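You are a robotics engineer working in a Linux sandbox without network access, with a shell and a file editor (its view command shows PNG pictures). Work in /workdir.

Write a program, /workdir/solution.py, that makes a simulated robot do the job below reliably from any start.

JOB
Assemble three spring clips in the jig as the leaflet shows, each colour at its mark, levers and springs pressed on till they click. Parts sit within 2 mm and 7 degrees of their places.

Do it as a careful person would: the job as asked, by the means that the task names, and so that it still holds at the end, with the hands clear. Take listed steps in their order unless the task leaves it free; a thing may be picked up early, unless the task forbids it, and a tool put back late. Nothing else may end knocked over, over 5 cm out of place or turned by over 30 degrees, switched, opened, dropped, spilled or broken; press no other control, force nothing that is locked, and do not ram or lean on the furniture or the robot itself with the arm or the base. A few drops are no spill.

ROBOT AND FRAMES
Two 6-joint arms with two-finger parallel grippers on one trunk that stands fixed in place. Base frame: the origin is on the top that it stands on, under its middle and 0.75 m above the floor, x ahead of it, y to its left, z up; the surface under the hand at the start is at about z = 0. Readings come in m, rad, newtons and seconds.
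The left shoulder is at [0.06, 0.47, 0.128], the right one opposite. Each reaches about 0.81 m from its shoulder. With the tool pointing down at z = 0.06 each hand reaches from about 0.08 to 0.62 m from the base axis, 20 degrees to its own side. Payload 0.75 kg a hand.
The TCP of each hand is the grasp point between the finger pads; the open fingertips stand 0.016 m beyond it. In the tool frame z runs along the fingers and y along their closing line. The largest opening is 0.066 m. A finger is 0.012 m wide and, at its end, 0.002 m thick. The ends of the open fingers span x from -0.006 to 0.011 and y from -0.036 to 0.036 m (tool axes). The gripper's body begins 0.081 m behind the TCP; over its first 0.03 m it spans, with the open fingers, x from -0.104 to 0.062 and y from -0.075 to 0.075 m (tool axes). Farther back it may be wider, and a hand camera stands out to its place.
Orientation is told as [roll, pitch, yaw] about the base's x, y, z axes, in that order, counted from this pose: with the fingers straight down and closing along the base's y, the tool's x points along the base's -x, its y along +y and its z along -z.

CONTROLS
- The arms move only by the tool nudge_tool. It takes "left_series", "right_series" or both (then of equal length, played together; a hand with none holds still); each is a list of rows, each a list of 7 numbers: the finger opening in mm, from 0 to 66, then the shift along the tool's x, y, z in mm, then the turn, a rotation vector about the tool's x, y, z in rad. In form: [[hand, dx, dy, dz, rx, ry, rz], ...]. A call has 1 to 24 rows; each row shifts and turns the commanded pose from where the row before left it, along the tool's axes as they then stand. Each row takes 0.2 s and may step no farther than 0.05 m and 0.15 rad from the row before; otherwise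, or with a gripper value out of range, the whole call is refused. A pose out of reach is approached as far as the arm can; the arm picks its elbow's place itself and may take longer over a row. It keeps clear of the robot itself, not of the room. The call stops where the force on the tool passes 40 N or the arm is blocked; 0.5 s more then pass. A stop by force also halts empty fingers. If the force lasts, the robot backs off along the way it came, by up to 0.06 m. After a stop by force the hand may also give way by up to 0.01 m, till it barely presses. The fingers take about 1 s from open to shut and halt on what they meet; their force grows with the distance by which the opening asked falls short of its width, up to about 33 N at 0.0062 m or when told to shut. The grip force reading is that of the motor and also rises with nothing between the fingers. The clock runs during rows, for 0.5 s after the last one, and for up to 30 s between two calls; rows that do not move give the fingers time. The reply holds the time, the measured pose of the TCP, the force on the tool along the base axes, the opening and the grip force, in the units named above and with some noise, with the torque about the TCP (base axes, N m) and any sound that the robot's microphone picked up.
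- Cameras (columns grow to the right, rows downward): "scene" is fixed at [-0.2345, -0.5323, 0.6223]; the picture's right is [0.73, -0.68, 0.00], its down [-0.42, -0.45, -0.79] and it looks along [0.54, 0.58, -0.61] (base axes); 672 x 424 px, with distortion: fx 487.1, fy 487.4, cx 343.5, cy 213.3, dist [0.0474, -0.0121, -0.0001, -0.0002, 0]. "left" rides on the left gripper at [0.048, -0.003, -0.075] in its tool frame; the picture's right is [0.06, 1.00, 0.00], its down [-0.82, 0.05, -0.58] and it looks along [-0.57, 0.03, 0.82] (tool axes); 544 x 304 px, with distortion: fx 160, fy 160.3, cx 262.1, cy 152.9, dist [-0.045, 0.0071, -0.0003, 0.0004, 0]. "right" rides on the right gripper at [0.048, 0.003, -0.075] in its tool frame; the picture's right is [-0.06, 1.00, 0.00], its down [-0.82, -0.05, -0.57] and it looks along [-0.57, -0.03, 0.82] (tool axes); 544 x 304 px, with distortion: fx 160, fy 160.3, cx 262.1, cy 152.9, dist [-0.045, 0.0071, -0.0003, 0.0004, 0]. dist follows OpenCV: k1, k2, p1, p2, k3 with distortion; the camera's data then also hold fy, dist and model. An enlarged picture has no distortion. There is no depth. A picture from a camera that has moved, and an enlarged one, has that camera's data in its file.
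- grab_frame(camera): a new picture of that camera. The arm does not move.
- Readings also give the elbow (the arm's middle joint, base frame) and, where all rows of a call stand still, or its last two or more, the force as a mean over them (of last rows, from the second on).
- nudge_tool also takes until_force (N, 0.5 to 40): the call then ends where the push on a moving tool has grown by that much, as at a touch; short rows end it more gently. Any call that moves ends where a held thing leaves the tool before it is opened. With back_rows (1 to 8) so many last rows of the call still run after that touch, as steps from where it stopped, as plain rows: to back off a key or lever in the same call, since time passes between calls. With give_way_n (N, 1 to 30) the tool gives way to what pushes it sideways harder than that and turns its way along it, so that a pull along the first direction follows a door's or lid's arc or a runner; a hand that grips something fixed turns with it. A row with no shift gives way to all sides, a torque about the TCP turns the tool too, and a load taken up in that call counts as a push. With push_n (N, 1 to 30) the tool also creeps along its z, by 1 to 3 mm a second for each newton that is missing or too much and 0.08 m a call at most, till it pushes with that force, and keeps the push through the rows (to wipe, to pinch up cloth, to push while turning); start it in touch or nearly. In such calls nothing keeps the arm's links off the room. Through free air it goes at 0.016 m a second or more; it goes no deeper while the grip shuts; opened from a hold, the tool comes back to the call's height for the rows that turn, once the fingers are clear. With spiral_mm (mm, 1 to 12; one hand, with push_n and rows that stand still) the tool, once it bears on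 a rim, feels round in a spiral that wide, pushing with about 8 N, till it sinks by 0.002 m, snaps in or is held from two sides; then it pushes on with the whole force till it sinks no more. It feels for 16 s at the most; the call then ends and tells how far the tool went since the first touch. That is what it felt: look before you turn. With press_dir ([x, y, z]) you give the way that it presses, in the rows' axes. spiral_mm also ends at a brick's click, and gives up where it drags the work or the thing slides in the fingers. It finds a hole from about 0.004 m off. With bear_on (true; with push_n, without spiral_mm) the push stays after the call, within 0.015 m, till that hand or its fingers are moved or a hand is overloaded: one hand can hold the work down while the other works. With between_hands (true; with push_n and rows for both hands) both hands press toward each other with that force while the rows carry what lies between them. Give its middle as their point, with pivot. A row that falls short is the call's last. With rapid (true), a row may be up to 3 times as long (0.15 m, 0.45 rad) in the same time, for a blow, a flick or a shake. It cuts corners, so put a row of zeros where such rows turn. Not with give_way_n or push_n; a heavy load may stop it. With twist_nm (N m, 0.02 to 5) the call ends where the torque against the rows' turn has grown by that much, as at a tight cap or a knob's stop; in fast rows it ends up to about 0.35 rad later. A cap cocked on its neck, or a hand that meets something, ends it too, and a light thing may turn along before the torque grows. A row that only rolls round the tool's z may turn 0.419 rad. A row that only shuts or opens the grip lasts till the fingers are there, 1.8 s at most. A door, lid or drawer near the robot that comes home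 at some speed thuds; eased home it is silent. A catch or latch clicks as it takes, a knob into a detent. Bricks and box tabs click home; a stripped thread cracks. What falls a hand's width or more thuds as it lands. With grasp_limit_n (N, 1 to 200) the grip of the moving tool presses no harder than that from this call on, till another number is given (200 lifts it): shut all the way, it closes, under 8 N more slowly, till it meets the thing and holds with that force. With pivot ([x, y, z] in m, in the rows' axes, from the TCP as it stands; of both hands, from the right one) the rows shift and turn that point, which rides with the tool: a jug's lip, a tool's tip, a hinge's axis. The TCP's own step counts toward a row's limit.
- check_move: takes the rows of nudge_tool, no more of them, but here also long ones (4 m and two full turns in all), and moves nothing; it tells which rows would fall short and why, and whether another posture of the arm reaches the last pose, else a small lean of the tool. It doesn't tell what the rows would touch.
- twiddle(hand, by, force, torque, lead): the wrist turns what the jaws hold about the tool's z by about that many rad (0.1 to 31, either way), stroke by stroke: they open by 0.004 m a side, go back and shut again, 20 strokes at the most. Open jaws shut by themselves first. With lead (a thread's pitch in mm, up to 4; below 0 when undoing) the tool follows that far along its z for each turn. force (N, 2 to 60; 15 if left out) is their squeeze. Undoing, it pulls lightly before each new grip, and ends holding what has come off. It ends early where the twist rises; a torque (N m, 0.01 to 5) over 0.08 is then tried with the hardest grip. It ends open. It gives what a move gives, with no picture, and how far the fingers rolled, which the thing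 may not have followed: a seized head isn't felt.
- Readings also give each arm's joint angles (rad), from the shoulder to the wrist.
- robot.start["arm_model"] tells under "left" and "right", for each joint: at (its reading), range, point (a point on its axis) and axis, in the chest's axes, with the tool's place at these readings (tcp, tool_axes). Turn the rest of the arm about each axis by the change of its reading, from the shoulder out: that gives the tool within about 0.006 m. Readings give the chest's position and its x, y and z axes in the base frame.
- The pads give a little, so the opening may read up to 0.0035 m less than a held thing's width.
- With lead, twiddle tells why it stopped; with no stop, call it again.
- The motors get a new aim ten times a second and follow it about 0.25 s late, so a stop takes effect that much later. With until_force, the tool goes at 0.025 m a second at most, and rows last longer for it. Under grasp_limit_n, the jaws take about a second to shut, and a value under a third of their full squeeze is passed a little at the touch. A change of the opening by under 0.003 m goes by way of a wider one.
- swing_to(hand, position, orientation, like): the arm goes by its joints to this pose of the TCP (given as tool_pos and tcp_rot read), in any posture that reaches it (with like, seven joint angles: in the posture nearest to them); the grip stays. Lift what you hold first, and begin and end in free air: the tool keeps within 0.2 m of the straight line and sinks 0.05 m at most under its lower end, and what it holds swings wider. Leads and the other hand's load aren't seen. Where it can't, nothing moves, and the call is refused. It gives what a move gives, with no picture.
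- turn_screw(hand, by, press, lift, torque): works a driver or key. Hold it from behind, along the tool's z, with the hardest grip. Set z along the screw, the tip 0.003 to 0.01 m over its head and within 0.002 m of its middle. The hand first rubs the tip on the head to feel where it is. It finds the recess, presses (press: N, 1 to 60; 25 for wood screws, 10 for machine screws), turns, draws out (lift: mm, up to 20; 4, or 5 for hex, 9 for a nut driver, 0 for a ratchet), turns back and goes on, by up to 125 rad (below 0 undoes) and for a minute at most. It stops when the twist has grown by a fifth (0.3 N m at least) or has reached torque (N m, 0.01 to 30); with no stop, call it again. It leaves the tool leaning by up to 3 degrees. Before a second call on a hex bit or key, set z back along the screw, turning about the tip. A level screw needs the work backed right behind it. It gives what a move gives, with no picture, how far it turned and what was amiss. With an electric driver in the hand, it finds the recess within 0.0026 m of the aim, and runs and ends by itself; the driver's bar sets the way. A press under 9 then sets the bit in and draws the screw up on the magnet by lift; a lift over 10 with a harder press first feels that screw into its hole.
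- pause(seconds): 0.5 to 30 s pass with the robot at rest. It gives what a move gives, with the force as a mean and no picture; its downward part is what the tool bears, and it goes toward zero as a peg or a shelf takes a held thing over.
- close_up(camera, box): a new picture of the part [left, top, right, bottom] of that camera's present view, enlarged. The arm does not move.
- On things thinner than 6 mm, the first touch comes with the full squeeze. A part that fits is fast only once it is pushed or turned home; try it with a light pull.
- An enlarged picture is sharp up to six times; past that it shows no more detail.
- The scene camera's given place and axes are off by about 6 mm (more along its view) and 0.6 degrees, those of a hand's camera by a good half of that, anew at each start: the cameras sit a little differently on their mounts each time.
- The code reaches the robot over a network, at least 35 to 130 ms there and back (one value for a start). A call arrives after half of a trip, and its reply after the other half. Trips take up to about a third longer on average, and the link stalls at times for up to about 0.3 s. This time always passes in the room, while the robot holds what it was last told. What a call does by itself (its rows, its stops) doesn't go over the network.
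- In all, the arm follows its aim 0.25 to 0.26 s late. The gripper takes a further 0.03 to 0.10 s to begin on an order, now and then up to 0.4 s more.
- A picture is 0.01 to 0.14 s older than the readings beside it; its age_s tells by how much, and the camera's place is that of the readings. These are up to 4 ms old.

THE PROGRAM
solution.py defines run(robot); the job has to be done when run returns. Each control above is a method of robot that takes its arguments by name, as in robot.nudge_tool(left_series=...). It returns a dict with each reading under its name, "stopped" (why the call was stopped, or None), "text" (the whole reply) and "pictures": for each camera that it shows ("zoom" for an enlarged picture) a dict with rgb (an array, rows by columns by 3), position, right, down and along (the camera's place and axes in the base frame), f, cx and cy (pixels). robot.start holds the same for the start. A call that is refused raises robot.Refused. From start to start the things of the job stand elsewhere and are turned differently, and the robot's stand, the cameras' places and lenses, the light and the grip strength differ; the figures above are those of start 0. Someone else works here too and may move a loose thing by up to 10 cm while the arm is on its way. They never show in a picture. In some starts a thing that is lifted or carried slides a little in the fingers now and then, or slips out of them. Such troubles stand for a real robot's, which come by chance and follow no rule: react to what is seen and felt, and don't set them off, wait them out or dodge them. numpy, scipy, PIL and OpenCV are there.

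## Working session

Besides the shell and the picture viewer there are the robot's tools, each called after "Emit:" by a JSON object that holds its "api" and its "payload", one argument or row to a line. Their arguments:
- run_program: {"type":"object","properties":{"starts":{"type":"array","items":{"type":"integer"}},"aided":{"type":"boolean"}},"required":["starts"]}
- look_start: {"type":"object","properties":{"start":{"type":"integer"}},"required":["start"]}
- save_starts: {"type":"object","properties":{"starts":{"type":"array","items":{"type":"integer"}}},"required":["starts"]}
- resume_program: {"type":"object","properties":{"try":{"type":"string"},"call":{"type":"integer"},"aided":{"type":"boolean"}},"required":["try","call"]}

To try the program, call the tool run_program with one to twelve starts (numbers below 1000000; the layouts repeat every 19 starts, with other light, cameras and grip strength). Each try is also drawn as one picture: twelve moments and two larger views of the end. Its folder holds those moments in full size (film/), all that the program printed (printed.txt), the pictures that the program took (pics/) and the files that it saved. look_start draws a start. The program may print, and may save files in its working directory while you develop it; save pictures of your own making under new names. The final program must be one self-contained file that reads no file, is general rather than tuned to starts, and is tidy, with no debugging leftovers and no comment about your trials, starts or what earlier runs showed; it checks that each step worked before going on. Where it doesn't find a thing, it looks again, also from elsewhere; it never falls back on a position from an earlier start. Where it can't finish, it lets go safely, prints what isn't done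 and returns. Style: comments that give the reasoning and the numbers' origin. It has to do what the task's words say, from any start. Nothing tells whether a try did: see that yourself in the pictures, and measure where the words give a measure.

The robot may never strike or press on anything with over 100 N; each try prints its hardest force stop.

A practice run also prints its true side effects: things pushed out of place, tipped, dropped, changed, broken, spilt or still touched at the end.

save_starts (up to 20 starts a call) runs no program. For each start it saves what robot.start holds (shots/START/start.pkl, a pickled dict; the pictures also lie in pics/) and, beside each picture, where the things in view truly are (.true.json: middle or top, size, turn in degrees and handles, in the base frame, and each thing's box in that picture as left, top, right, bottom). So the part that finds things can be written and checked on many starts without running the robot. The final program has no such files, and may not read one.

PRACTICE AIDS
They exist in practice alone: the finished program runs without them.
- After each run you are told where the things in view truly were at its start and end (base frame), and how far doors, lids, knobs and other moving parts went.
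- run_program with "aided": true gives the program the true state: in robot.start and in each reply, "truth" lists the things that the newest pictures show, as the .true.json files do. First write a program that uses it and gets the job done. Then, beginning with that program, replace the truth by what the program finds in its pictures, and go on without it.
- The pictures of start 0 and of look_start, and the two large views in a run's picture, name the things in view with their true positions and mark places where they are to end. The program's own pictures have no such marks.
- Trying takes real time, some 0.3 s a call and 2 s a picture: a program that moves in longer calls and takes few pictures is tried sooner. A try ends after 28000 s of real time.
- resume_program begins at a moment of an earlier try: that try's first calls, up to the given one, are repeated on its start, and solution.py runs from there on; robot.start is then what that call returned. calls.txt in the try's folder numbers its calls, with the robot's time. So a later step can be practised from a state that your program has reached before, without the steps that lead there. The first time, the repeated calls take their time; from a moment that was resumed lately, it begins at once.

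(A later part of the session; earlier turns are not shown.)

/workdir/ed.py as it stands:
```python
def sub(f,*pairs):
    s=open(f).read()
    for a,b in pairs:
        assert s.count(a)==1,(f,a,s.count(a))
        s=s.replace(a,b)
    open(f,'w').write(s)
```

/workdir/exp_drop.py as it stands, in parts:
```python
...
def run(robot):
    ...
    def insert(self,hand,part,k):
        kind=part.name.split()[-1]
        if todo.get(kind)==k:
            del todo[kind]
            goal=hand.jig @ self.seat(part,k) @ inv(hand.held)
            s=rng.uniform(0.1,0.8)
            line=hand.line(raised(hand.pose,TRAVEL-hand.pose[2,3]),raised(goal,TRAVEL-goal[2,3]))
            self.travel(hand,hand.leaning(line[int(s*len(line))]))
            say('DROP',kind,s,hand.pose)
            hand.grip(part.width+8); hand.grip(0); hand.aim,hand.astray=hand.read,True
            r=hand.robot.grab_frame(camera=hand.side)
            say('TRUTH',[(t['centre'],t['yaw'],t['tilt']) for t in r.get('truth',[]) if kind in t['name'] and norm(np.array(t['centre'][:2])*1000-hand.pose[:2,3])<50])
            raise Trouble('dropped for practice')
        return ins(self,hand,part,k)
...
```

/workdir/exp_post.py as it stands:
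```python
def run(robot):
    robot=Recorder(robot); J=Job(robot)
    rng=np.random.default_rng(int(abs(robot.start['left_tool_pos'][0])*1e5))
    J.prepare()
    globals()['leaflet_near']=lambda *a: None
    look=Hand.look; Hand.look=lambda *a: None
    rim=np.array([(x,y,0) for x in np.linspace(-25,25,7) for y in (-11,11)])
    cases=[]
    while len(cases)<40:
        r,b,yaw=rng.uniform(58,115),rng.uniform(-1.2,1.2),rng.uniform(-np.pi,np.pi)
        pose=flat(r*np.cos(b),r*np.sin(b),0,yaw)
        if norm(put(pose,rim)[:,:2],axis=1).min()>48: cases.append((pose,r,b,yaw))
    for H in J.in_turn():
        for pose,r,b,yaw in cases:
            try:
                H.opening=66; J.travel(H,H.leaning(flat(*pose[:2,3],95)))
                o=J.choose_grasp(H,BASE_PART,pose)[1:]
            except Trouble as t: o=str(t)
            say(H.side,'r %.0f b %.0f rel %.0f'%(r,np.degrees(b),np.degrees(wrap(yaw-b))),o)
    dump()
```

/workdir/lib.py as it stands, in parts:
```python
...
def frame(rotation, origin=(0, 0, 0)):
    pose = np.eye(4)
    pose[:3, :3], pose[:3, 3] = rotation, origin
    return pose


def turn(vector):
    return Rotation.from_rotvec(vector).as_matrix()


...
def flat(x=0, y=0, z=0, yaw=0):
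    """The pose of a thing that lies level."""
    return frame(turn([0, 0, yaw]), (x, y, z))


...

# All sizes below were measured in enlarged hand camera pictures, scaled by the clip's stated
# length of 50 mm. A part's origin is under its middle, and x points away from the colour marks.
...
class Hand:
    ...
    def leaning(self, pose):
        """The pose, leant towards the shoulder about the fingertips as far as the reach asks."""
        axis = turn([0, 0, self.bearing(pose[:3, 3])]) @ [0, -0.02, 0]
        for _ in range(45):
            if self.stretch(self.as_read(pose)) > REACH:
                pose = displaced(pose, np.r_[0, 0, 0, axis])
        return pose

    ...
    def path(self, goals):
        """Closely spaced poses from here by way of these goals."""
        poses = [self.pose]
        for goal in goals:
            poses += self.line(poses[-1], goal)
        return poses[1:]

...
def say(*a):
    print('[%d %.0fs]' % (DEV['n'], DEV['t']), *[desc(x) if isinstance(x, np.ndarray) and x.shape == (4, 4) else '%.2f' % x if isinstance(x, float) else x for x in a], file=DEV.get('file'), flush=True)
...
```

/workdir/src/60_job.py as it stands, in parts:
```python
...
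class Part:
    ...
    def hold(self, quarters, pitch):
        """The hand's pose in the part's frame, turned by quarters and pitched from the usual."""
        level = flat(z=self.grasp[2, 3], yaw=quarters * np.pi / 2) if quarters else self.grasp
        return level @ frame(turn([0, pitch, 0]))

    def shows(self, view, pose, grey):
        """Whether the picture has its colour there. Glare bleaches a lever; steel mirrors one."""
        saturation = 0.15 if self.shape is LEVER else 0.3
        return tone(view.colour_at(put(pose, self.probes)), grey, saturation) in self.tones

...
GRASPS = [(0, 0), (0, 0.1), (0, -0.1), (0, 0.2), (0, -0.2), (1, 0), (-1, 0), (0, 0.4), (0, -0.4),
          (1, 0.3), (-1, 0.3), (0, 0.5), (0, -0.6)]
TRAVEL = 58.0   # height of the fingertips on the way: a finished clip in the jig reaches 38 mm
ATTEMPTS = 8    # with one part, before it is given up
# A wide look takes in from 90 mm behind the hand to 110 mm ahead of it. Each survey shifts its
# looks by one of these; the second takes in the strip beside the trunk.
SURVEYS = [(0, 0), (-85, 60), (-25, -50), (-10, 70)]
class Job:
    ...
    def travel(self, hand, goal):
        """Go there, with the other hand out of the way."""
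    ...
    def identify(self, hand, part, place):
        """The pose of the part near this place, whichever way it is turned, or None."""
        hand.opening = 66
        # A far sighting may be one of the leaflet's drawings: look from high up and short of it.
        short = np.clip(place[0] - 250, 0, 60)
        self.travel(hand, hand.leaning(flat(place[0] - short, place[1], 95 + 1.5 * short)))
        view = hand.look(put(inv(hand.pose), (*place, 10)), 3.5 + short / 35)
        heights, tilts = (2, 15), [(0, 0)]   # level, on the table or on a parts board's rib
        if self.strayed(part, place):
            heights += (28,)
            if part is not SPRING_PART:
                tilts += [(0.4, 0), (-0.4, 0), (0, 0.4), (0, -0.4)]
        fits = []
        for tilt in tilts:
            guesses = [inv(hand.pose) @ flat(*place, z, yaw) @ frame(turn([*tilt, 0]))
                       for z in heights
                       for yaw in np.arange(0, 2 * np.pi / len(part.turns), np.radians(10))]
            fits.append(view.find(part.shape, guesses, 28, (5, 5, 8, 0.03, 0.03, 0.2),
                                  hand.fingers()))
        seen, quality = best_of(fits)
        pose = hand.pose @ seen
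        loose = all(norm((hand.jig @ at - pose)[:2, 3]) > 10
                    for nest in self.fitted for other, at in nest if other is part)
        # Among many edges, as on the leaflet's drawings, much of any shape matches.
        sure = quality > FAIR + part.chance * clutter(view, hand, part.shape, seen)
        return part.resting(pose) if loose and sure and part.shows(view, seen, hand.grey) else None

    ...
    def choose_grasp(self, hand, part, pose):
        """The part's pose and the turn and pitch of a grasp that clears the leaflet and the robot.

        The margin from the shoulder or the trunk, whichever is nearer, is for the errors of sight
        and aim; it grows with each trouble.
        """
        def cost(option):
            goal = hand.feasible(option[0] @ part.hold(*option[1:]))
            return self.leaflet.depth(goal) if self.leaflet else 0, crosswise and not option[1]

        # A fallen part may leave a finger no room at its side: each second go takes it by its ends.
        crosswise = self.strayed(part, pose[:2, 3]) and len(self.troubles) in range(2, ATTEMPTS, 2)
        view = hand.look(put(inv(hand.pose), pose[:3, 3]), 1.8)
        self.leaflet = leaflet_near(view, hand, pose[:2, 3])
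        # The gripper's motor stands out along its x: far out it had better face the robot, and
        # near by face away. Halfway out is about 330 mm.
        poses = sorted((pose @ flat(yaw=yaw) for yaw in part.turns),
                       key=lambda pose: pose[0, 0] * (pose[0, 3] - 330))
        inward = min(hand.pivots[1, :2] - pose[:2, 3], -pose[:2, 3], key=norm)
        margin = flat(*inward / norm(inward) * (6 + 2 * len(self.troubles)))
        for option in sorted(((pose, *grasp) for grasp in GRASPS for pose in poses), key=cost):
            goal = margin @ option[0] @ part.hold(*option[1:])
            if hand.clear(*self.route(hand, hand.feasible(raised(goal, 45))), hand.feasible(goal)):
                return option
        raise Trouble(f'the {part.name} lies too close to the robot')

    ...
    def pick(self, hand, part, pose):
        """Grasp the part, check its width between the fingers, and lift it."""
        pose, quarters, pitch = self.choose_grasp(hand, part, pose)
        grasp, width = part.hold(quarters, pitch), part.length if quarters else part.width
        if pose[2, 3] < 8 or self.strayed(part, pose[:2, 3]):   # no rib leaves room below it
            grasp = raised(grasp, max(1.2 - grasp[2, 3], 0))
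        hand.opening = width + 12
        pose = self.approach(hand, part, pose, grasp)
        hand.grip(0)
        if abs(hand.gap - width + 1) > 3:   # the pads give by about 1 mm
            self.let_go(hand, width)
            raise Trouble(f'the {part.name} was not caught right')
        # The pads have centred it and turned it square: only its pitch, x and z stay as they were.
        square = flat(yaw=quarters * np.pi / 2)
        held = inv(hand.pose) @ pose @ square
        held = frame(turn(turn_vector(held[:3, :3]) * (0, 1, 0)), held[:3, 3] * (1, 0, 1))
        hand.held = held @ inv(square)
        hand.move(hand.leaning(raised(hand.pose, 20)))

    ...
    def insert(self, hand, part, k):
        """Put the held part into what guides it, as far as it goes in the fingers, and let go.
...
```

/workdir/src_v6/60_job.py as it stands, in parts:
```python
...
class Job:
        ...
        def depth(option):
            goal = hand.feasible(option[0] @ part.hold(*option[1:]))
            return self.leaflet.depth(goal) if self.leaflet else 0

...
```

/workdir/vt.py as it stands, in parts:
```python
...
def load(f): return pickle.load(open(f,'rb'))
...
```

```bash
cd /workdir; python3 - <<'EOF'
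import re,collections
T=collections.defaultdict(dict)
for s in (201,208):
    for l in open(f'runs/037_start{s}/say.txt'):
        m=re.search(r'\] (left|right) r (\S+) b (\S+) rel (\S+) (.*)',l)
        if m: T[(int(m[2]),int(m[3]),int(m[4]))][m[1]]=m[5].replace('the base lies too close to the robot','XXXX')
for k in sorted(T): print(k,T[k].get('left'),'|',T[k].get('right'))
EOF
grep -c TEXT runs/037*/say.txt
```

```text
(61, 53, -90) (1, 0.3) | (1, 0.3)
(63, 9, -105) XXXX | XXXX
(70, 55, -120) XXXX | XXXX
(75, -49, 118) XXXX | XXXX
(75, -25, 174) (0, -0.4) | (0, -0.4)
(75, -10, -98) (1, 0.3) | (1, 0.3)
(77, -69, -77) the left hand was held up | the right hand was held up
(79, 27, -113) (1, 0.3) | (1, 0.3)
(79, 32, 42) XXXX | XXXX
(80, -41, 86) (-1, 0.3) | (-1, 0.3)
(80, 6, -131) (0, -0.6) | (0, -0.6)
(81, -64, -62) (1, 0.3) | (1, 0.3)
(81, 20, -166) (0, -0.4) | (0, -0.4)
(81, 44, 29) XXXX | XXXX
(81, 44, 62) (-1, 0.3) | (-1, 0.3)
(82, 32, 43) XXXX | XXXX
(83, -7, 154) (0, -0.2) | (0, -0.2)
(83, 43, -152) (0, 0) | (0, -0.4)
(84, -33, -142) (0, -0.2) | (0, -0.2)
(84, 14, 154) (0, -0.2) | (0, -0.2)
(84, 19, -172) (0, -0.4) | (0, -0.4)
(84, 69, 59) (-1, 0.3) | (-1, 0.3)
(85, -67, 49) the left hand was held up | the right hand was held up
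(85, -52, 144) XXXX | (0, -0.1)
(85, 12, -142) (0, -0.2) | (0, -0.2)
(85, 35, -103) (1, 0.3) | (1, 0.3)
(85, 54, -175) (0, -0.4) | (0, -0.4)
(86, -23, -90) (1, 0.3) | (1, 0.3)
(86, 14, 95) (-1, 0.3) | (-1, 0.3)
(87, -29, 13) (0, 0.2) | (0, 0.2)
(87, -23, -2) (0, 0.1) | (0, 0.1)
(87, 46, -66) (1, 0) | (1, 0)
(89, -55, -18) (0, 0.2) | (0, 0.2)
(89, -15, -149) (0, -0.2) | (0, 0)
(89, 21, -162) (0, -0.2) | (0, -0.2)
(90, -67, -74) the left hand was held up | (1, 0)
(90, -60, -27) (0, 0.1) | (0, 0)
(90, -30, 132) (0, -0.4) | (0, -0.2)
(91, 1, 32) (0, 0.1) | (0, 0.1)
(92, -16, -132) (0, -0.2) | (0, -0.2)
(94, 27, 56) (-1, 0.3) | (-1, 0.3)
(95, 58, -1) (0, 0.1) | (0, 0.1)
(95, 60, -162) (0, -0.2) | the right hand was held up
(96, -37, 49) (-1, 0.3) | (-1, 0.3)
(96, 42, 31) (0, 0) | (0, 0)
(96, 46, -132) (0, -0.1) | (0, -0.2)
(96, 54, 57) (-1, 0.3) | (-1, 0.3)
(97, -32, -13) (0, 0.1) | (0, 0.1)
(97, 57, -152) (0, 0) | XXXX
(98, -61, -31) (0, 0) | (0, 0.2)
(99, -62, -8) (0, 0.1) | (0, 0.1)
(99, -58, -61) (1, 0) | (1, 0)
(99, -35, 20) (0, 0) | (0, 0.1)
(99, -20, 31) (0, 0) | (0, 0)
(99, -14, -130) (0, -0.2) | (0, -0.1)
(99, 26, 39) (0, 0.2) | (0, 0.2)
(102, -38, -39) (0, 0.1) | (0, 0.1)
(102, -10, -120) (1, 0) | (1, 0)
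(102, 62, -54) (-1, 0) | (1, 0)
(102, 69, 78) (-1, 0) | (-1, 0)
(104, -14, 178) (0, -0.2) | (0, -0.1)
(105, -65, -158) (0, -0.4) | (0, -0.2)
(105, -18, -133) (0, -0.1) | (0, -0.1)
(105, -1, 79) (-1, 0) | (-1, 0)
(105, 46, 165) (0, -0.4) | (0, -0.4)
(106, -53, 147) (-1, 0.3) | (0, 0)
(107, 45, -130) (0, 0) | (0, -0.1)
(108, -65, 157) (-1, 0.3) | (0, -0.1)
(108, -21, -88) (1, 0) | (1, 0)
(108, 25, -150) (0, 0) | (0, -0.1)
(108, 35, 69) (-1, 0) | (-1, 0)
(109, -44, 5) (0, 0) | (0, 0)
(109, 12, 53) (-1, 0) | (1, 0)
(109, 25, 153) (0, 0) | (0, 0)
(109, 62, 174) (0, -0.2) | (0, -0.6)
(111, 7, 64) (-1, 0) | (1, 0)
(113, 46, -162) (0, -0.1) | (0, 0)
(114, -14, 170) (0, -0.2) | (0, -0.2)
(114, 3, 112) (0, -0.1) | (0, 0)
(115, -37, 172) (0, -0.1) | (0, -0.1)
runs/037_start201/say.txt:0
runs/037_start208/say.txt:0
```

```bash
cd /workdir; cat > /tmp/e5.py <<'EOF'
import sys; sys.path.insert(0,'/workdir')
import ed
ed.sub('src/60_job.py',
("""        # A far sighting may be one of the leaflet's drawings: look from high up and short of it.
        short = np.clip(place[0] - 250, 0, 60)
        self.travel(hand, hand.leaning(flat(place[0] - short, place[1], 95 + 1.5 * short)))
""","""        # A far sighting may be one of the leaflet's drawings: look from high up and short of it.
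        # For a near one the gripper's body has to lean away from the trunk.
        short, pitch = np.clip(place[0] - 250, 0, 60), np.interp(place[0], (30, 110), (0.4, 0))
        stand = frame(turn([0, pitch, 0]), (place[0] - short, place[1], 95 + 1.5 * short))
        self.travel(hand, hand.leaning(stand))
"""),
("""            goal = margin @ option[0] @ part.hold(*option[1:])
""","""            goal = margin @ option[0] @ part.hold(*option[1:])
            hand.opening = part.span(option[1]) + 12
"""),
("""        grasp, width = part.hold(quarters, pitch), part.length if quarters else part.width
""","""        grasp, width = part.hold(quarters, pitch), part.span(quarters)
"""),
("""        hand.opening = width + 12
        pose = self.approach""","""        pose = self.approach"""),
("""    def shows(self, view, pose, grey):""","""    def span(self, quarters):
        return self.length if quarters else self.width

    def shows(self, view, pose, grey):"""))
EOF
python3 /tmp/e5.py; python3 - <<'EOF'
import sys; sys.path.insert(0,'/workdir')
import ed
ed.sub('/workdir/exp_post.py',("J.travel(H,H.leaning(flat(*pose[:2,3],95)))","J.travel(H,H.leaning(frame(turn([0,np.interp(pose[0,3],(30,110),(.4,0)),0]),(*pose[:2,3],95))))"),("rng.uniform(58,115)","rng.uniform(58,95)"))
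EOF
./build.sh exp_post.py
```

```text
(no output)
```

Emit:
{"api": "run_program", "payload": {
  "starts": [201,208],
  "aided": true
}}

```text
start 201: the program ran to its end; ended at 213 s after 875 calls; force stops 0; side effects: none; picture: runs/038_start201/film.png
truly, at the start (base frame, m): large clip base middle [0.188, 0.22, 0.021], turned -23.0 degrees; large clip base middle [0.167, 0.177, 0.021], turned 152.0 degrees; large clip base middle [0.151, 0.13, 0.021], turned -27.0 degrees; red clip lever middle [0.216, -0.315, 0.017], turned 28.0 degrees; large clip spring middle [0.264, 0.14, 0.006], turned 74.0 degrees; yellow clip lever middle [0.23, -0.362, 0.017], turned 34.0 degrees; large clip spring middle [0.327, -0.061, 0.006], turned 136.0 degrees; large clip spring middle [0.17, -0.195, 0.006], turned -151.0 degrees; leaflet middle [0.521, 0.005, 0.133], turned -73.0 degrees; ribbed parts board middle [0.169, 0.175, 0.008], turned -115.0 degrees; ribbed parts board middle [0.209, -0.319, 0.008], turned -59.0 degrees; brass thumb nut middle [0.245, 0.4, 0.009], turned 90.0 degrees; brass thumb nut middle [0.18, 0.4, 0.009], turned 90.0 degrees; thick black washer middle [0.41, 0.413, 0.016], turned -90.0 degrees; copper sprue bush middle [0.41, 0.465, 0.019], turned -90.0 degrees; brass core insert middle [0.25, 0.475, 0.008], turned -80.0 degrees
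truly, at the end (base frame, m): large clip base middle [0.188, 0.22, 0.021], turned -23.0 degrees; large clip base middle [0.167, 0.177, 0.021], turned 152.0 degrees; large clip base middle [0.151, 0.13, 0.021], turned -27.0 degrees; red clip lever middle [0.216, -0.315, 0.017], turned 28.0 degrees; large clip spring middle [0.264, 0.14, 0.006], turned 74.0 degrees; yellow clip lever middle [0.23, -0.362, 0.017], turned 34.0 degrees; large clip spring middle [0.327, -0.061, 0.006], turned 136.0 degrees; blue clip lever middle [0.183, -0.279, 0.017], turned -147.0 degrees; large clip spring middle [0.17, -0.195, 0.006], turned -151.0 degrees; ribbed parts board middle [0.169, 0.175, 0.008], turned -115.0 degrees; brass thumb nut middle [0.245, 0.4, 0.009], turned 90.0 degrees; brass thumb nut middle [0.18, 0.4, 0.009], turned 90.0 degrees; brass core insert middle [0.25, 0.475, 0.008], turned -80.0 degrees; black core insert middle [0.18, 0.475, 0.008], turned -87.0 degrees; thick black washer middle [0.41, 0.413, 0.016], turned -90.0 degrees; steel locating ring middle [0.33, 0.5, 0.005], turned -90.0 degrees

start 208: the program ran to its end; ended at 230 s after 889 calls; force stops 0; side effects: none; picture: runs/038_start208/film.png
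truly, at the start (base frame, m): large clip base middle [0.321, 0.198, 0.021], turned 10.0 degrees; large clip base middle [0.327, 0.15, 0.021], turned -175.0 degrees; large clip base middle [0.339, 0.103, 0.021], turned 6.0 degrees; red clip lever middle [0.187, -0.271, 0.017], turned -14.0 degrees; large clip spring middle [0.185, 0.315, 0.006], turned 73.0 degrees; yellow clip lever middle [0.165, -0.316, 0.017], turned -8.0 degrees; large clip spring middle [0.386, -0.049, 0.006], turned 135.0 degrees; blue clip lever middle [0.187, -0.222, 0.017], turned 171.0 degrees; large clip spring middle [0.367, -0.099, 0.006], turned -98.0 degrees; leaflet middle [0.53, -0.071, 0.133], turned -93.0 degrees; ribbed parts board middle [0.329, 0.15, 0.008], turned -82.0 degrees; ribbed parts board middle [0.179, -0.27, 0.008], turned -101.0 degrees; brass thumb nut middle [0.245, 0.45, 0.009], turned 90.0 degrees; brass thumb nut middle [0.18, 0.45, 0.009], turned 90.0 degrees; thick black washer middle [0.41, 0.463, 0.016], turned -90.0 degrees; brass core insert middle [0.25, 0.525, 0.008], turned -80.0 degrees
truly, at the end (base frame, m): large clip base middle [0.321, 0.198, 0.021], turned 10.0 degrees; large clip base middle [0.327, 0.15, 0.021], turned -175.0 degrees; large clip base middle [0.339, 0.103, 0.021], turned 6.0 degrees; red clip lever middle [0.187, -0.271, 0.017], turned -14.0 degrees; large clip spring middle [0.185, 0.315, 0.006], turned 73.0 degrees; yellow clip lever middle [0.165, -0.316, 0.017], turned -8.0 degrees; large clip spring middle [0.386, -0.049, 0.006], turned 135.0 degrees; blue clip lever middle [0.187, -0.222, 0.017], turned 171.0 degrees; large clip spring middle [0.367, -0.099, 0.006], turned -98.0 degrees; ribbed parts board middle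 [0.179, -0.27, 0.008], turned -101.0 degrees; brass thumb nut middle [0.18, 0.45, 0.009], turned 90.0 degrees; brass thumb nut middle [0.245, 0.45, 0.009], turned 90.0 degrees; ribbed parts board middle [0.329, 0.15, 0.008], turned -82.0 degrees; black core insert middle [0.18, 0.525, 0.008], turned -87.0 degrees; brass core insert middle [0.25, 0.525, 0.008], turned -80.0 degrees; steel locating ring middle [0.33, 0.55, 0.005], turned -90.0 degrees
```

```bash
cd /workdir; cat > t_map.py <<'EOF'
import re,collections,sys,glob
T=collections.defaultdict(dict)
for f in glob.glob(f'runs/{sys.argv[1]}_*/say.txt'):
    for l in open(f):
        m=re.search(r'\] (left|right) r (\S+) b (\S+) rel (\S+) (.*)',l)
        if m: T[(int(m[2]),int(m[3]),int(m[4]))][m[1]]=m[5].replace('the base lies too close to the robot','XXXX')
for k in sorted(T): print(k,T[k].get('left'),'|',T[k].get('right'))
EOF
python3 t_map.py 038
```

```text
(60, 53, -90) (1, 0.3) | (1, 0.3)
(61, 9, -105) XXXX | XXXX
(69, -49, 118) XXXX | XXXX
(69, -19, -87) (1, 0.3) | (1, 0.3)
(69, -10, -98) (1, 0.3) | (1, 0.3)
(70, -69, -77) (1, 0.3) | (1, 0.3)
(70, 56, -85) (1, 0.3) | (1, 0.3)
(71, -14, -112) XXXX | XXXX
(71, 27, -113) XXXX | XXXX
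(72, -41, 86) (-1, 0.3) | (-1, 0.3)
(72, 6, -131) XXXX | XXXX
(73, -64, -62) XXXX | XXXX
(73, 44, 62) XXXX | XXXX
(74, 32, 43) XXXX | XXXX
(75, -33, -142) (0, -0.4) | (0, -0.4)
(75, 19, -172) (0, -0.4) | (0, -0.4)
(75, 69, 59) XXXX | XXXX
(76, -67, 49) XXXX | XXXX
(76, -52, 144) XXXX | (0, -0.4)
(76, -23, -90) (1, 0.3) | (1, 0.3)
(76, 12, -142) (0, -0.4) | (0, -0.4)
(76, 14, 95) (-1, 0.3) | (-1, 0.3)
(76, 35, -103) (1, 0.3) | (1, 0.3)
(76, 44, 63) XXXX | XXXX
(76, 54, -175) (0, -0.4) | (0, -0.6)
(77, -29, 13) (0, 0.2) | (0, 0.4)
(77, -23, -2) (0, 0.2) | (0, 0.2)
(77, 46, -66) (1, 0.3) | (1, 0.3)
(78, -55, -18) (0, 0.2) | (0, 0.4)
(78, -15, -149) (0, -0.4) | (0, -0.1)
(78, 21, -162) (0, -0.4) | (0, -0.4)
(79, -67, -74) (1, 0.3) | (1, 0.3)
(79, -60, -27) XXXX | (0, 0.1)
(79, -30, 132) XXXX | (0, -0.4)
(79, 1, 32) XXXX | XXXX
(80, -16, -132) (0, -0.4) | (0, -0.4)
(82, 27, 56) XXXX | (-1, 0.3)
(82, 54, 57) (-1, 0.3) | (-1, 0.3)
(82, 58, -1) (0, 0.2) | (0, 0.2)
(82, 60, -162) (0, -0.4) | (0, -0.6)
(83, -37, 49) XXXX | XXXX
(83, 42, 31) XXXX | XXXX
(83, 46, -132) (0, -0.4) | XXXX
(83, 57, -152) (0, 0) | XXXX
(84, -61, -31) XXXX | XXXX
(84, -32, -13) (0, 0.2) | (0, 0.2)
(84, -14, -130) (0, -0.6) | (0, -0.6)
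(84, 26, 39) XXXX | XXXX
(85, -62, -8) (0, 0.2) | (0, 0.2)
(85, -58, -61) (1, 0.3) | (1, 0.3)
(85, -35, 20) (0, 0.1) | (0, 0.2)
(85, -20, 31) (0, 0.5) | (0, 0.5)
(85, 57, -131) (0, -0.4) | XXXX
(86, -38, -39) XXXX | XXXX
(86, -10, -120) (1, 0.3) | (1, 0.3)
(86, 69, 78) (-1, 0.3) | (-1, 0.3)
(87, 62, -54) XXXX | XXXX
(88, -65, -158) (0, -0.4) | (0, -0.4)
(88, -18, -133) (0, -0.4) | (0, -0.4)
(88, -14, 178) (0, -0.4) | (0, -0.2)
(88, 46, 165) (0, -0.4) | (0, -0.4)
(89, -53, 147) XXXX | (0, 0)
(89, -1, 79) (-1, 0.3) | (-1, 0.3)
(90, -65, 157) XXXX | (0, -0.4)
(90, -21, -88) (1, 0.3) | (1, 0)
(90, 25, -150) (0, 0) | (0, -0.2)
(90, 35, 69) (-1, 0.3) | (-1, 0.3)
(90, 45, -130) (0, -0.4) | (1, 0.3)
(91, -44, 5) (0, 0.2) | (0, 0.1)
(91, 12, 53) (-1, 0.3) | (-1, 0.3)
(91, 25, 153) (0, -0.2) | (0, -0.2)
(91, 62, 174) (0, -0.4) | (0, -0.6)
(93, -32, -39) (0, 0.4) | (0, 0.4)
(93, 7, 64) (-1, 0.3) | (-1, 0)
(93, 32, -72) (1, 0.3) | (1, 0.3)
(94, 3, 112) (-1, 0) | (-1, 0)
(94, 7, -111) (1, 0.3) | (1, 0.3)
(94, 46, -162) (0, -0.2) | (0, -0.2)
(95, -37, 172) (0, -0.2) | (0, -0.2)
(95, -14, 170) (0, -0.4) | (0, -0.4)
```

```bash
cd /workdir; cat > /tmp/e6.py <<'EOF'
import sys; sys.path.insert(0,'/workdir')
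import ed
ed.sub('src/60_job.py',
("""          (1, 0.3), (-1, 0.3), (0, 0.5), (0, -0.6)]
""","""          (1, 0.3), (-1, 0.3), (0, 0.5), (0, -0.6)]
# The last resort right beside the robot is 22 degrees off square: the pads turn the part.
GRASPS += [(side * quarters, pitch) for quarters, pitch in ((0.25, 0.4), (0.25, -0.4), (0.75, 0.4),
                                                            (1.25, 0.4)) for side in (1, -1)]
"""),
("        return self.length if quarters else self.width","        return self.length if round(quarters) else self.width"),
("""            return self.leaflet.depth(goal) if self.leaflet else 0, crosswise and not option[1]
""","""            depth = self.leaflet.depth(goal) if self.leaflet else 0
            return option[1] % 1 > 0, depth, crosswise and not option[1]
"""),
("        square = flat(yaw=quarters * np.pi / 2)","        square = flat(yaw=round(quarters) * np.pi / 2)"))
EOF
python3 /tmp/e6.py; awk 'length>100{print FILENAME": "FNR}' src/*.py; sed -i 's/rng.uniform(58,95)/rng.uniform(58,88)/' exp_post.py; ./build.sh exp_post.py
```

```text
(no output)
```

Emit:
{"api": "run_program", "payload": {
  "starts": [201,208],
  "aided": true
}}

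```text
start 201: the program ran to its end; ended at 225 s after 1092 calls; force stops 0; side effects: none; picture: runs/039_start201/film.png
truly, at the start (base frame, m): large clip base middle [0.188, 0.22, 0.021], turned -23.0 degrees; large clip base middle [0.167, 0.177, 0.021], turned 152.0 degrees; large clip base middle [0.151, 0.13, 0.021], turned -27.0 degrees; red clip lever middle [0.216, -0.315, 0.017], turned 28.0 degrees; large clip spring middle [0.264, 0.14, 0.006], turned 74.0 degrees; yellow clip lever middle [0.23, -0.362, 0.017], turned 34.0 degrees; large clip spring middle [0.327, -0.061, 0.006], turned 136.0 degrees; large clip spring middle [0.17, -0.195, 0.006], turned -151.0 degrees; leaflet middle [0.521, 0.005, 0.133], turned -73.0 degrees; ribbed parts board middle [0.169, 0.175, 0.008], turned -115.0 degrees; ribbed parts board middle [0.209, -0.319, 0.008], turned -59.0 degrees; brass thumb nut middle [0.245, 0.4, 0.009], turned 90.0 degrees; brass thumb nut middle [0.18, 0.4, 0.009], turned 90.0 degrees; thick black washer middle [0.41, 0.413, 0.016], turned -90.0 degrees; copper sprue bush middle [0.41, 0.465, 0.019], turned -90.0 degrees; brass core insert middle [0.25, 0.475, 0.008], turned -80.0 degrees
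truly, at the end (base frame, m): large clip base middle [0.188, 0.22, 0.021], turned -23.0 degrees; large clip base middle [0.167, 0.177, 0.021], turned 152.0 degrees; large clip base middle [0.151, 0.13, 0.021], turned -27.0 degrees; red clip lever middle [0.216, -0.315, 0.017], turned 28.0 degrees; large clip spring middle [0.264, 0.14, 0.006], turned 74.0 degrees; yellow clip lever middle [0.23, -0.362, 0.017], turned 34.0 degrees; large clip spring middle [0.327, -0.061, 0.006], turned 136.0 degrees; blue clip lever middle [0.183, -0.279, 0.017], turned -147.0 degrees; brass thumb nut middle [0.245, 0.4, 0.009], turned 90.0 degrees; ribbed parts board middle [0.169, 0.175, 0.008], turned -115.0 degrees; brass thumb nut middle [0.18, 0.4, 0.009], turned 90.0 degrees; brass core insert middle [0.25, 0.475, 0.008], turned -80.0 degrees; black core insert middle [0.18, 0.475, 0.008], turned -87.0 degrees; thick black washer middle [0.41, 0.413, 0.016], turned -90.0 degrees; ribbed parts board middle [0.209, -0.319, 0.008], turned -59.0 degrees; steel locating ring middle [0.33, 0.5, 0.005], turned -90.0 degrees

start 208: the program ran to its end; ended at 244 s after 1062 calls; force stops 1, the hardest at 58 N; side effects: none; picture: runs/039_start208/film.png
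truly, at the start (base frame, m): large clip base middle [0.321, 0.198, 0.021], turned 10.0 degrees; large clip base middle [0.327, 0.15, 0.021], turned -175.0 degrees; large clip base middle [0.339, 0.103, 0.021], turned 6.0 degrees; red clip lever middle [0.187, -0.271, 0.017], turned -14.0 degrees; large clip spring middle [0.185, 0.315, 0.006], turned 73.0 degrees; yellow clip lever middle [0.165, -0.316, 0.017], turned -8.0 degrees; large clip spring middle [0.386, -0.049, 0.006], turned 135.0 degrees; blue clip lever middle [0.187, -0.222, 0.017], turned 171.0 degrees; large clip spring middle [0.367, -0.099, 0.006], turned -98.0 degrees; leaflet middle [0.53, -0.071, 0.133], turned -93.0 degrees; ribbed parts board middle [0.329, 0.15, 0.008], turned -82.0 degrees; ribbed parts board middle [0.179, -0.27, 0.008], turned -101.0 degrees; brass thumb nut middle [0.245, 0.45, 0.009], turned 90.0 degrees; brass thumb nut middle [0.18, 0.45, 0.009], turned 90.0 degrees; thick black washer middle [0.41, 0.463, 0.016], turned -90.0 degrees; brass core insert middle [0.25, 0.525, 0.008], turned -80.0 degrees
truly, at the end (base frame, m): large clip base middle [0.321, 0.198, 0.021], turned 10.0 degrees; large clip base middle [0.327, 0.15, 0.021], turned -175.0 degrees; large clip base middle [0.339, 0.103, 0.021], turned 6.0 degrees; red clip lever middle [0.187, -0.271, 0.017], turned -14.0 degrees; large clip spring middle [0.185, 0.315, 0.006], turned 73.0 degrees; yellow clip lever middle [0.165, -0.316, 0.017], turned -8.0 degrees; large clip spring middle [0.386, -0.049, 0.006], turned 135.0 degrees; blue clip lever middle [0.187, -0.222, 0.017], turned 171.0 degrees; large clip spring middle [0.367, -0.099, 0.006], turned -98.0 degrees; ribbed parts board middle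 [0.179, -0.27, 0.008], turned -101.0 degrees; brass thumb nut middle [0.18, 0.45, 0.009], turned 90.0 degrees; brass thumb nut middle [0.245, 0.45, 0.009], turned 90.0 degrees; ribbed parts board middle [0.329, 0.15, 0.008], turned -82.0 degrees; black core insert middle [0.18, 0.525, 0.008], turned -87.0 degrees; brass core insert middle [0.25, 0.525, 0.008], turned -80.0 degrees; steel locating ring middle [0.33, 0.55, 0.005], turned -90.0 degrees
```

```bash
cd /workdir; python3 t_map.py 039
```

```text
(60, 53, -90) (1, 0.3) | (1, 0.3)
(65, -22, 92) (-1, 0.3) | XXXX
(67, -49, 118) (-1.25, 0.4) | (-1.25, 0.4)
(67, -19, -87) (1, 0.3) | (1, 0.3)
(67, -10, -98) (1, 0.3) | (1, 0.3)
(68, -69, -77) the left hand was held up | (0.75, 0.4)
(68, -14, -112) (1.25, 0.4) | (1.25, 0.4)
(68, 56, -85) (1, 0.3) | (1, 0.3)
(69, -41, 86) (-1, 0.3) | (-1, 0.3)
(69, 27, -113) (1.25, 0.4) | (1.25, 0.4)
(70, -64, -62) (0.75, 0.4) | (0.75, 0.4)
(70, 44, 62) (-0.75, 0.4) | (-0.75, 0.4)
(72, -67, 49) (-0.75, 0.4) | (-0.75, 0.4)
(72, -36, -132) (-0.25, -0.4) | (-0.25, -0.4)
(72, 35, -103) (1, 0.3) | (1, 0.3)
(72, 44, 63) (-0.75, 0.4) | (-0.75, 0.4)
(72, 69, 59) (-0.75, 0.4) | (-0.75, 0.4)
(73, -23, -90) (1, 0.3) | (1, 0.3)
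(73, 12, -55) (0.75, 0.4) | (0.75, 0.4)
(73, 14, 95) (-1, 0.3) | (-1, 0.3)
(73, 46, -66) (0.75, 0.4) | (0.75, 0.4)
(74, -23, -2) (0, 0.4) | (0, 0.2)
(75, -67, -74) (1, 0.3) | (1, 0.3)
(75, -65, 9) (0, 0.2) | (0, 0.4)
(75, -30, 132) (0.25, -0.4) | (0.25, -0.4)
(75, 1, 32) (-0.25, 0.4) | (-0.25, 0.4)
(76, -16, -132) (-0.25, -0.4) | (-0.25, -0.4)
(77, 8, -79) (1, 0.3) | (1, 0.3)
(77, 27, 56) (-0.75, 0.4) | (-0.75, 0.4)
(77, 38, 94) (-1, 0.3) | (-1, 0.3)
(77, 58, -1) (0, 0.2) | (0, 0.2)
(77, 60, -162) (0, -0.4) | (0, -0.6)
(78, -37, 49) (-0.25, 0.4) | (-0.75, 0.4)
(78, 42, 31) (-0.25, 0.4) | (-0.25, 0.4)
(78, 46, -132) (0, -0.4) | (-0.25, -0.4)
(78, 54, 57) (-0.25, 0.4) | (-0.75, 0.4)
(78, 57, -152) (0, -0.1) | XXXX
(79, -61, -31) (0.25, 0.4) | (0.25, 0.4)
(79, -59, 83) (-1, 0.3) | (-1, 0.3)
(79, -32, -13) (0, 0.4) | (0, 0.4)
(79, -14, -130) (0, -0.6) | (-0.25, -0.4)
(79, 26, 39) (-0.25, 0.4) | (-0.25, 0.4)
(80, -62, -8) (0, 0.2) | (0, 0.2)
(80, -58, -61) (1, 0.3) | (1, 0.3)
(80, -35, 20) (0, 0.2) | (-0.25, 0.4)
(80, -20, 31) (-0.25, 0.4) | (-0.25, 0.4)
(80, 57, -131) (0, -0.4) | (1.25, 0.4)
(81, -38, -39) (0.25, 0.4) | (0.25, 0.4)
(81, -16, 88) (-1, 0.3) | (-1, 0.3)
(81, -10, -120) (1, 0.3) | (1, 0.3)
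(81, 61, -58) (0.75, 0.4) | (0.75, 0.4)
(81, 62, -54) (0.25, 0.4) | (0.75, 0.4)
(81, 69, 78) (-1, 0.3) | the right hand was held up
(82, -14, 178) (0, -0.4) | (0, -0.4)
(82, 61, -139) (0, -0.4) | (1.25, 0.4)
(83, -65, -158) (0, -0.6) | (0, -0.4)
(83, -53, 147) (-1.25, 0.4) | (0, 0)
(83, -26, 142) (0, -0.2) | (0, -0.2)
(83, -18, -133) (0, -0.6) | (0, -0.6)
(83, -1, 79) (-1, 0.3) | (-1, 0.3)
(83, 46, 165) (0, -0.4) | (0, -0.4)
(84, -65, 157) XXXX | (0, -0.4)
(84, -21, -88) (1, 0.3) | (1, 0.3)
(84, 23, -54) (1, 0.3) | (1, 0.3)
(84, 25, -150) (0, -0.4) | (0, -0.4)
(84, 35, 69) (-1, 0.3) | (-1, 0.3)
(84, 45, -130) (0, -0.4) | (1.25, 0.4)
(85, -44, 5) (0, 0.2) | (0, 0.2)
(85, 12, 53) (-1, 0.3) | (-0.25, 0.4)
(85, 25, 153) (0, -0.2) | (0, -0.4)
(85, 62, 174) the left hand was held up | the right hand was held up
(86, 7, 64) (-1, 0.3) | (-1, 0.3)
(87, -32, -39) (0.25, 0.4) | (0.25, 0.4)
(87, 3, 112) (-1, 0.3) | (-1, 0)
(87, 7, -111) (1, 0.3) | (1, 0)
(87, 28, 79) (-1, 0.3) | (-1, 0.3)
(87, 32, -72) (1, 0.3) | (1, 0.3)
(87, 46, -162) (0, -0.4) | (0, -0.2)
(88, -37, 172) (0, -0.4) | (0, -0.2)
(88, -14, 170) (0, -0.4) | (0, -0.4)
```

```bash
cd /workdir; grep -n -B2 -A2 -E "STOPPED|held up" runs/039_start208/say.txt | cut -c1-330; python3 - <<'EOF'
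import pickle,numpy as np
L=pickle.load(open('runs/039_start208/log.pkl','rb'))
for i,(n,k,r) in enumerate(L):
    if r.get('stopped'):
        print(i,r['text'])
        for j in range(i-30,i+3):
            n,k,r=L[j]
            if n in('nudge_tool','swing_to'):
                s=[x for x in ('left','right') if x+'_series' in k or k.get('hand')==x][0]
                print(j,n,s,len(k.get(s+'_series',[])),r[s+'_tool_pos'],r[s+'_tcp_rot'],r[s+'_wrist_force'],r[s+'_elbow'])
EOF
```

```text
3-[66 46s] left r 78 b -37 rel 49 (-0.25, 0.4)
4-[82 49s] left r 79 b 26 rel 39 (-0.25, 0.4)
5:[83 52s] left r 68 b -69 rel -77 the left hand was held up
6-[98 54s] left r 79 b -14 rel -130 (0, -0.6)
7-[108 57s] left r 84 b 25 rel -150 (0, -0.4)
--
26-[356 101s] left r 81 b 62 rel -54 (0.25, 0.4)
27-[376 104s] left r 72 b -67 rel 49 (-0.75, 0.4)
28:[377 106s] STOPPED stopped in row 3 (left hand): the force on the tool passed its limit at 58 N (the readings are from after the stop) (hand on the robot's body); the commanded pose is now the measured one
29-[377 106s] TEXT ['stops so far: 1, the hardest at 58 N', "stopped in row 3 (left hand): the force on the tool passed its limit at 58 N (the readings are from after the stop) (hand on the robot's body); the commanded pose is now the measured one"]
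30:[377 106s] left r 85 b 62 rel 174 the left hand was held up
31-[378 107s] TEXT ['stops so far: 1, the hardest at 58 N']
32-[379 109s] TEXT ['stops so far: 1, the hardest at 58 N']
--
110-[907 210s] right r 72 b -67 rel 49 (-0.75, 0.4)
111-[908 213s] TEXT ['stops so far: 1, the hardest at 58 N']
112:[908 213s] right r 85 b 62 rel 174 the right hand was held up
113-[909 215s] TEXT ['stops so far: 1, the hardest at 58 N']
114-[915 215s] right r 87 b 7 rel -111 (1, 0)
377 t: 106.4
left_tool_pos: [0.0365, -0.0461, 0.1074]
left_tcp_rot: [-0.002, 0.326, 0.023]
left_wrist_force: [-0.7, 11.9, -2.1]
left_moment: [-0.16, 0.05, 0.04]
left_finger_gap: 0.0603
left_finger_force: 0.0
left_joint angles: [1.492, 0.602, 0.0, 1.119, 0.33, 1.445, 1.468]
left_elbow: [0.0771, 0.2521, 0.342]
right_tool_pos: [0.2148, -0.2826, 0.2452]
right_tcp_rot: [-0.024, -0.079, -0.024]
right_wrist_force: [0.6, 0.2, 0.7]
right_moment: [0.02, 0.0, 0.0]
right_finger_gap: 0.0659
right_finger_force: 0.0
right_joint angles: [0.944, -0.398, 0.0, 1.913, -0.079, 1.602, 0.965]
right_elbow: [0.0239, -0.5201, 0.4281]
left joints allow a turn about the tool's z of: [4.538, -1.571]
chest position: [0.0002, 0.0002, 0.128]
chest axes: [[1.0, 0.0, 0.0], [0.0, 1.0, 0.0], [0.0, 0.0, 1.0]]
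stops so far: 1, the hardest at 58 N
stopped in row 3 (left hand): the force on the tool passed its limit at 58 N (the readings are from after the stop) (hand on the robot's body); the commanded pose is now the measured one
357 nudge_tool left 7 [0.0346, -0.0667, 0.1084] [0.035, 0.33, 0.012] [-0.9, 12.9, -2.5] [0.0782, 0.2258, 0.312]
377 nudge_tool left 7 [0.0365, -0.0461, 0.1074] [-0.002, 0.326, 0.023] [-0.7, 11.9, -2.1] [0.0771, 0.2521, 0.342]
378 swing_to left 0 [0.0361, -0.0442, 0.1064] [0.014, 0.328, 0.024] [-0.6, 10.3, -2.0] [0.0772, 0.25, 0.3401]
379 nudge_tool left 7 [0.0871, 0.0094, 0.1142] [0.028, 0.052, -0.012] [1.4, -11.1, 0.8] [0.0739, 0.2951, 0.3789]
```

```bash
cd /workdir; python3 - <<'EOF'
import pickle,numpy as np,cv2
L=pickle.load(open('runs/036_start201/log.pkl','rb'))
pics=[L[0][2]['pictures']['scene']]+[r['pictures'][k['camera']] for n,k,r in L[1:] if n=='grab_frame']
out=[]
for p in pics:
    im=cv2.resize(p['rgb'][:,:,::-1].copy(),None,fx=1.5,fy=1.5)
    R=np.array([p['right'],p['down'],p['along']]); c=np.array(p['position'])
    d=np.array(p.get('dist',[0]*5),float)
    def pr(X):
        q=R@(np.array(X)-c)
        if q[2]<0.02: return None
        x,y=q[:2]/q[2]; r2=x*x+y*y
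        if r2>6: return None
        k=1+d[0]*r2+d[1]*r2*r2
        return tuple(int(1.5*v) for v in (p['f']*x*k+p['cx'],p['f']*y*k+p['cy']))
    for z in np.arange(0,0.7,0.05):
        for x,col in ((0,(0,255,0)),(-0.05,(0,255,255))):
            u=pr((x,0,z))
            if u: cv2.circle(im,u,3,col,-1); cv2.putText(im,'%d'%(z*1000),(u[0]+6,u[1]),0,0.35,col,1)
    for a in np.arange(24)*np.pi/12:
        u=pr((0.045*np.cos(a),0.045*np.sin(a),0))
        if u: cv2.circle(im,u,1,(0,0,255),-1)
    out.append(cv2.copyMakeBorder(im,0,636-im.shape[0],0,0,0)[:, :816])
cv2.imwrite('v/post2.png',np.vstack([np.hstack(out[:2]),np.hstack(out[2:])[:456]]))
EOF
```

```text
(no output)
```

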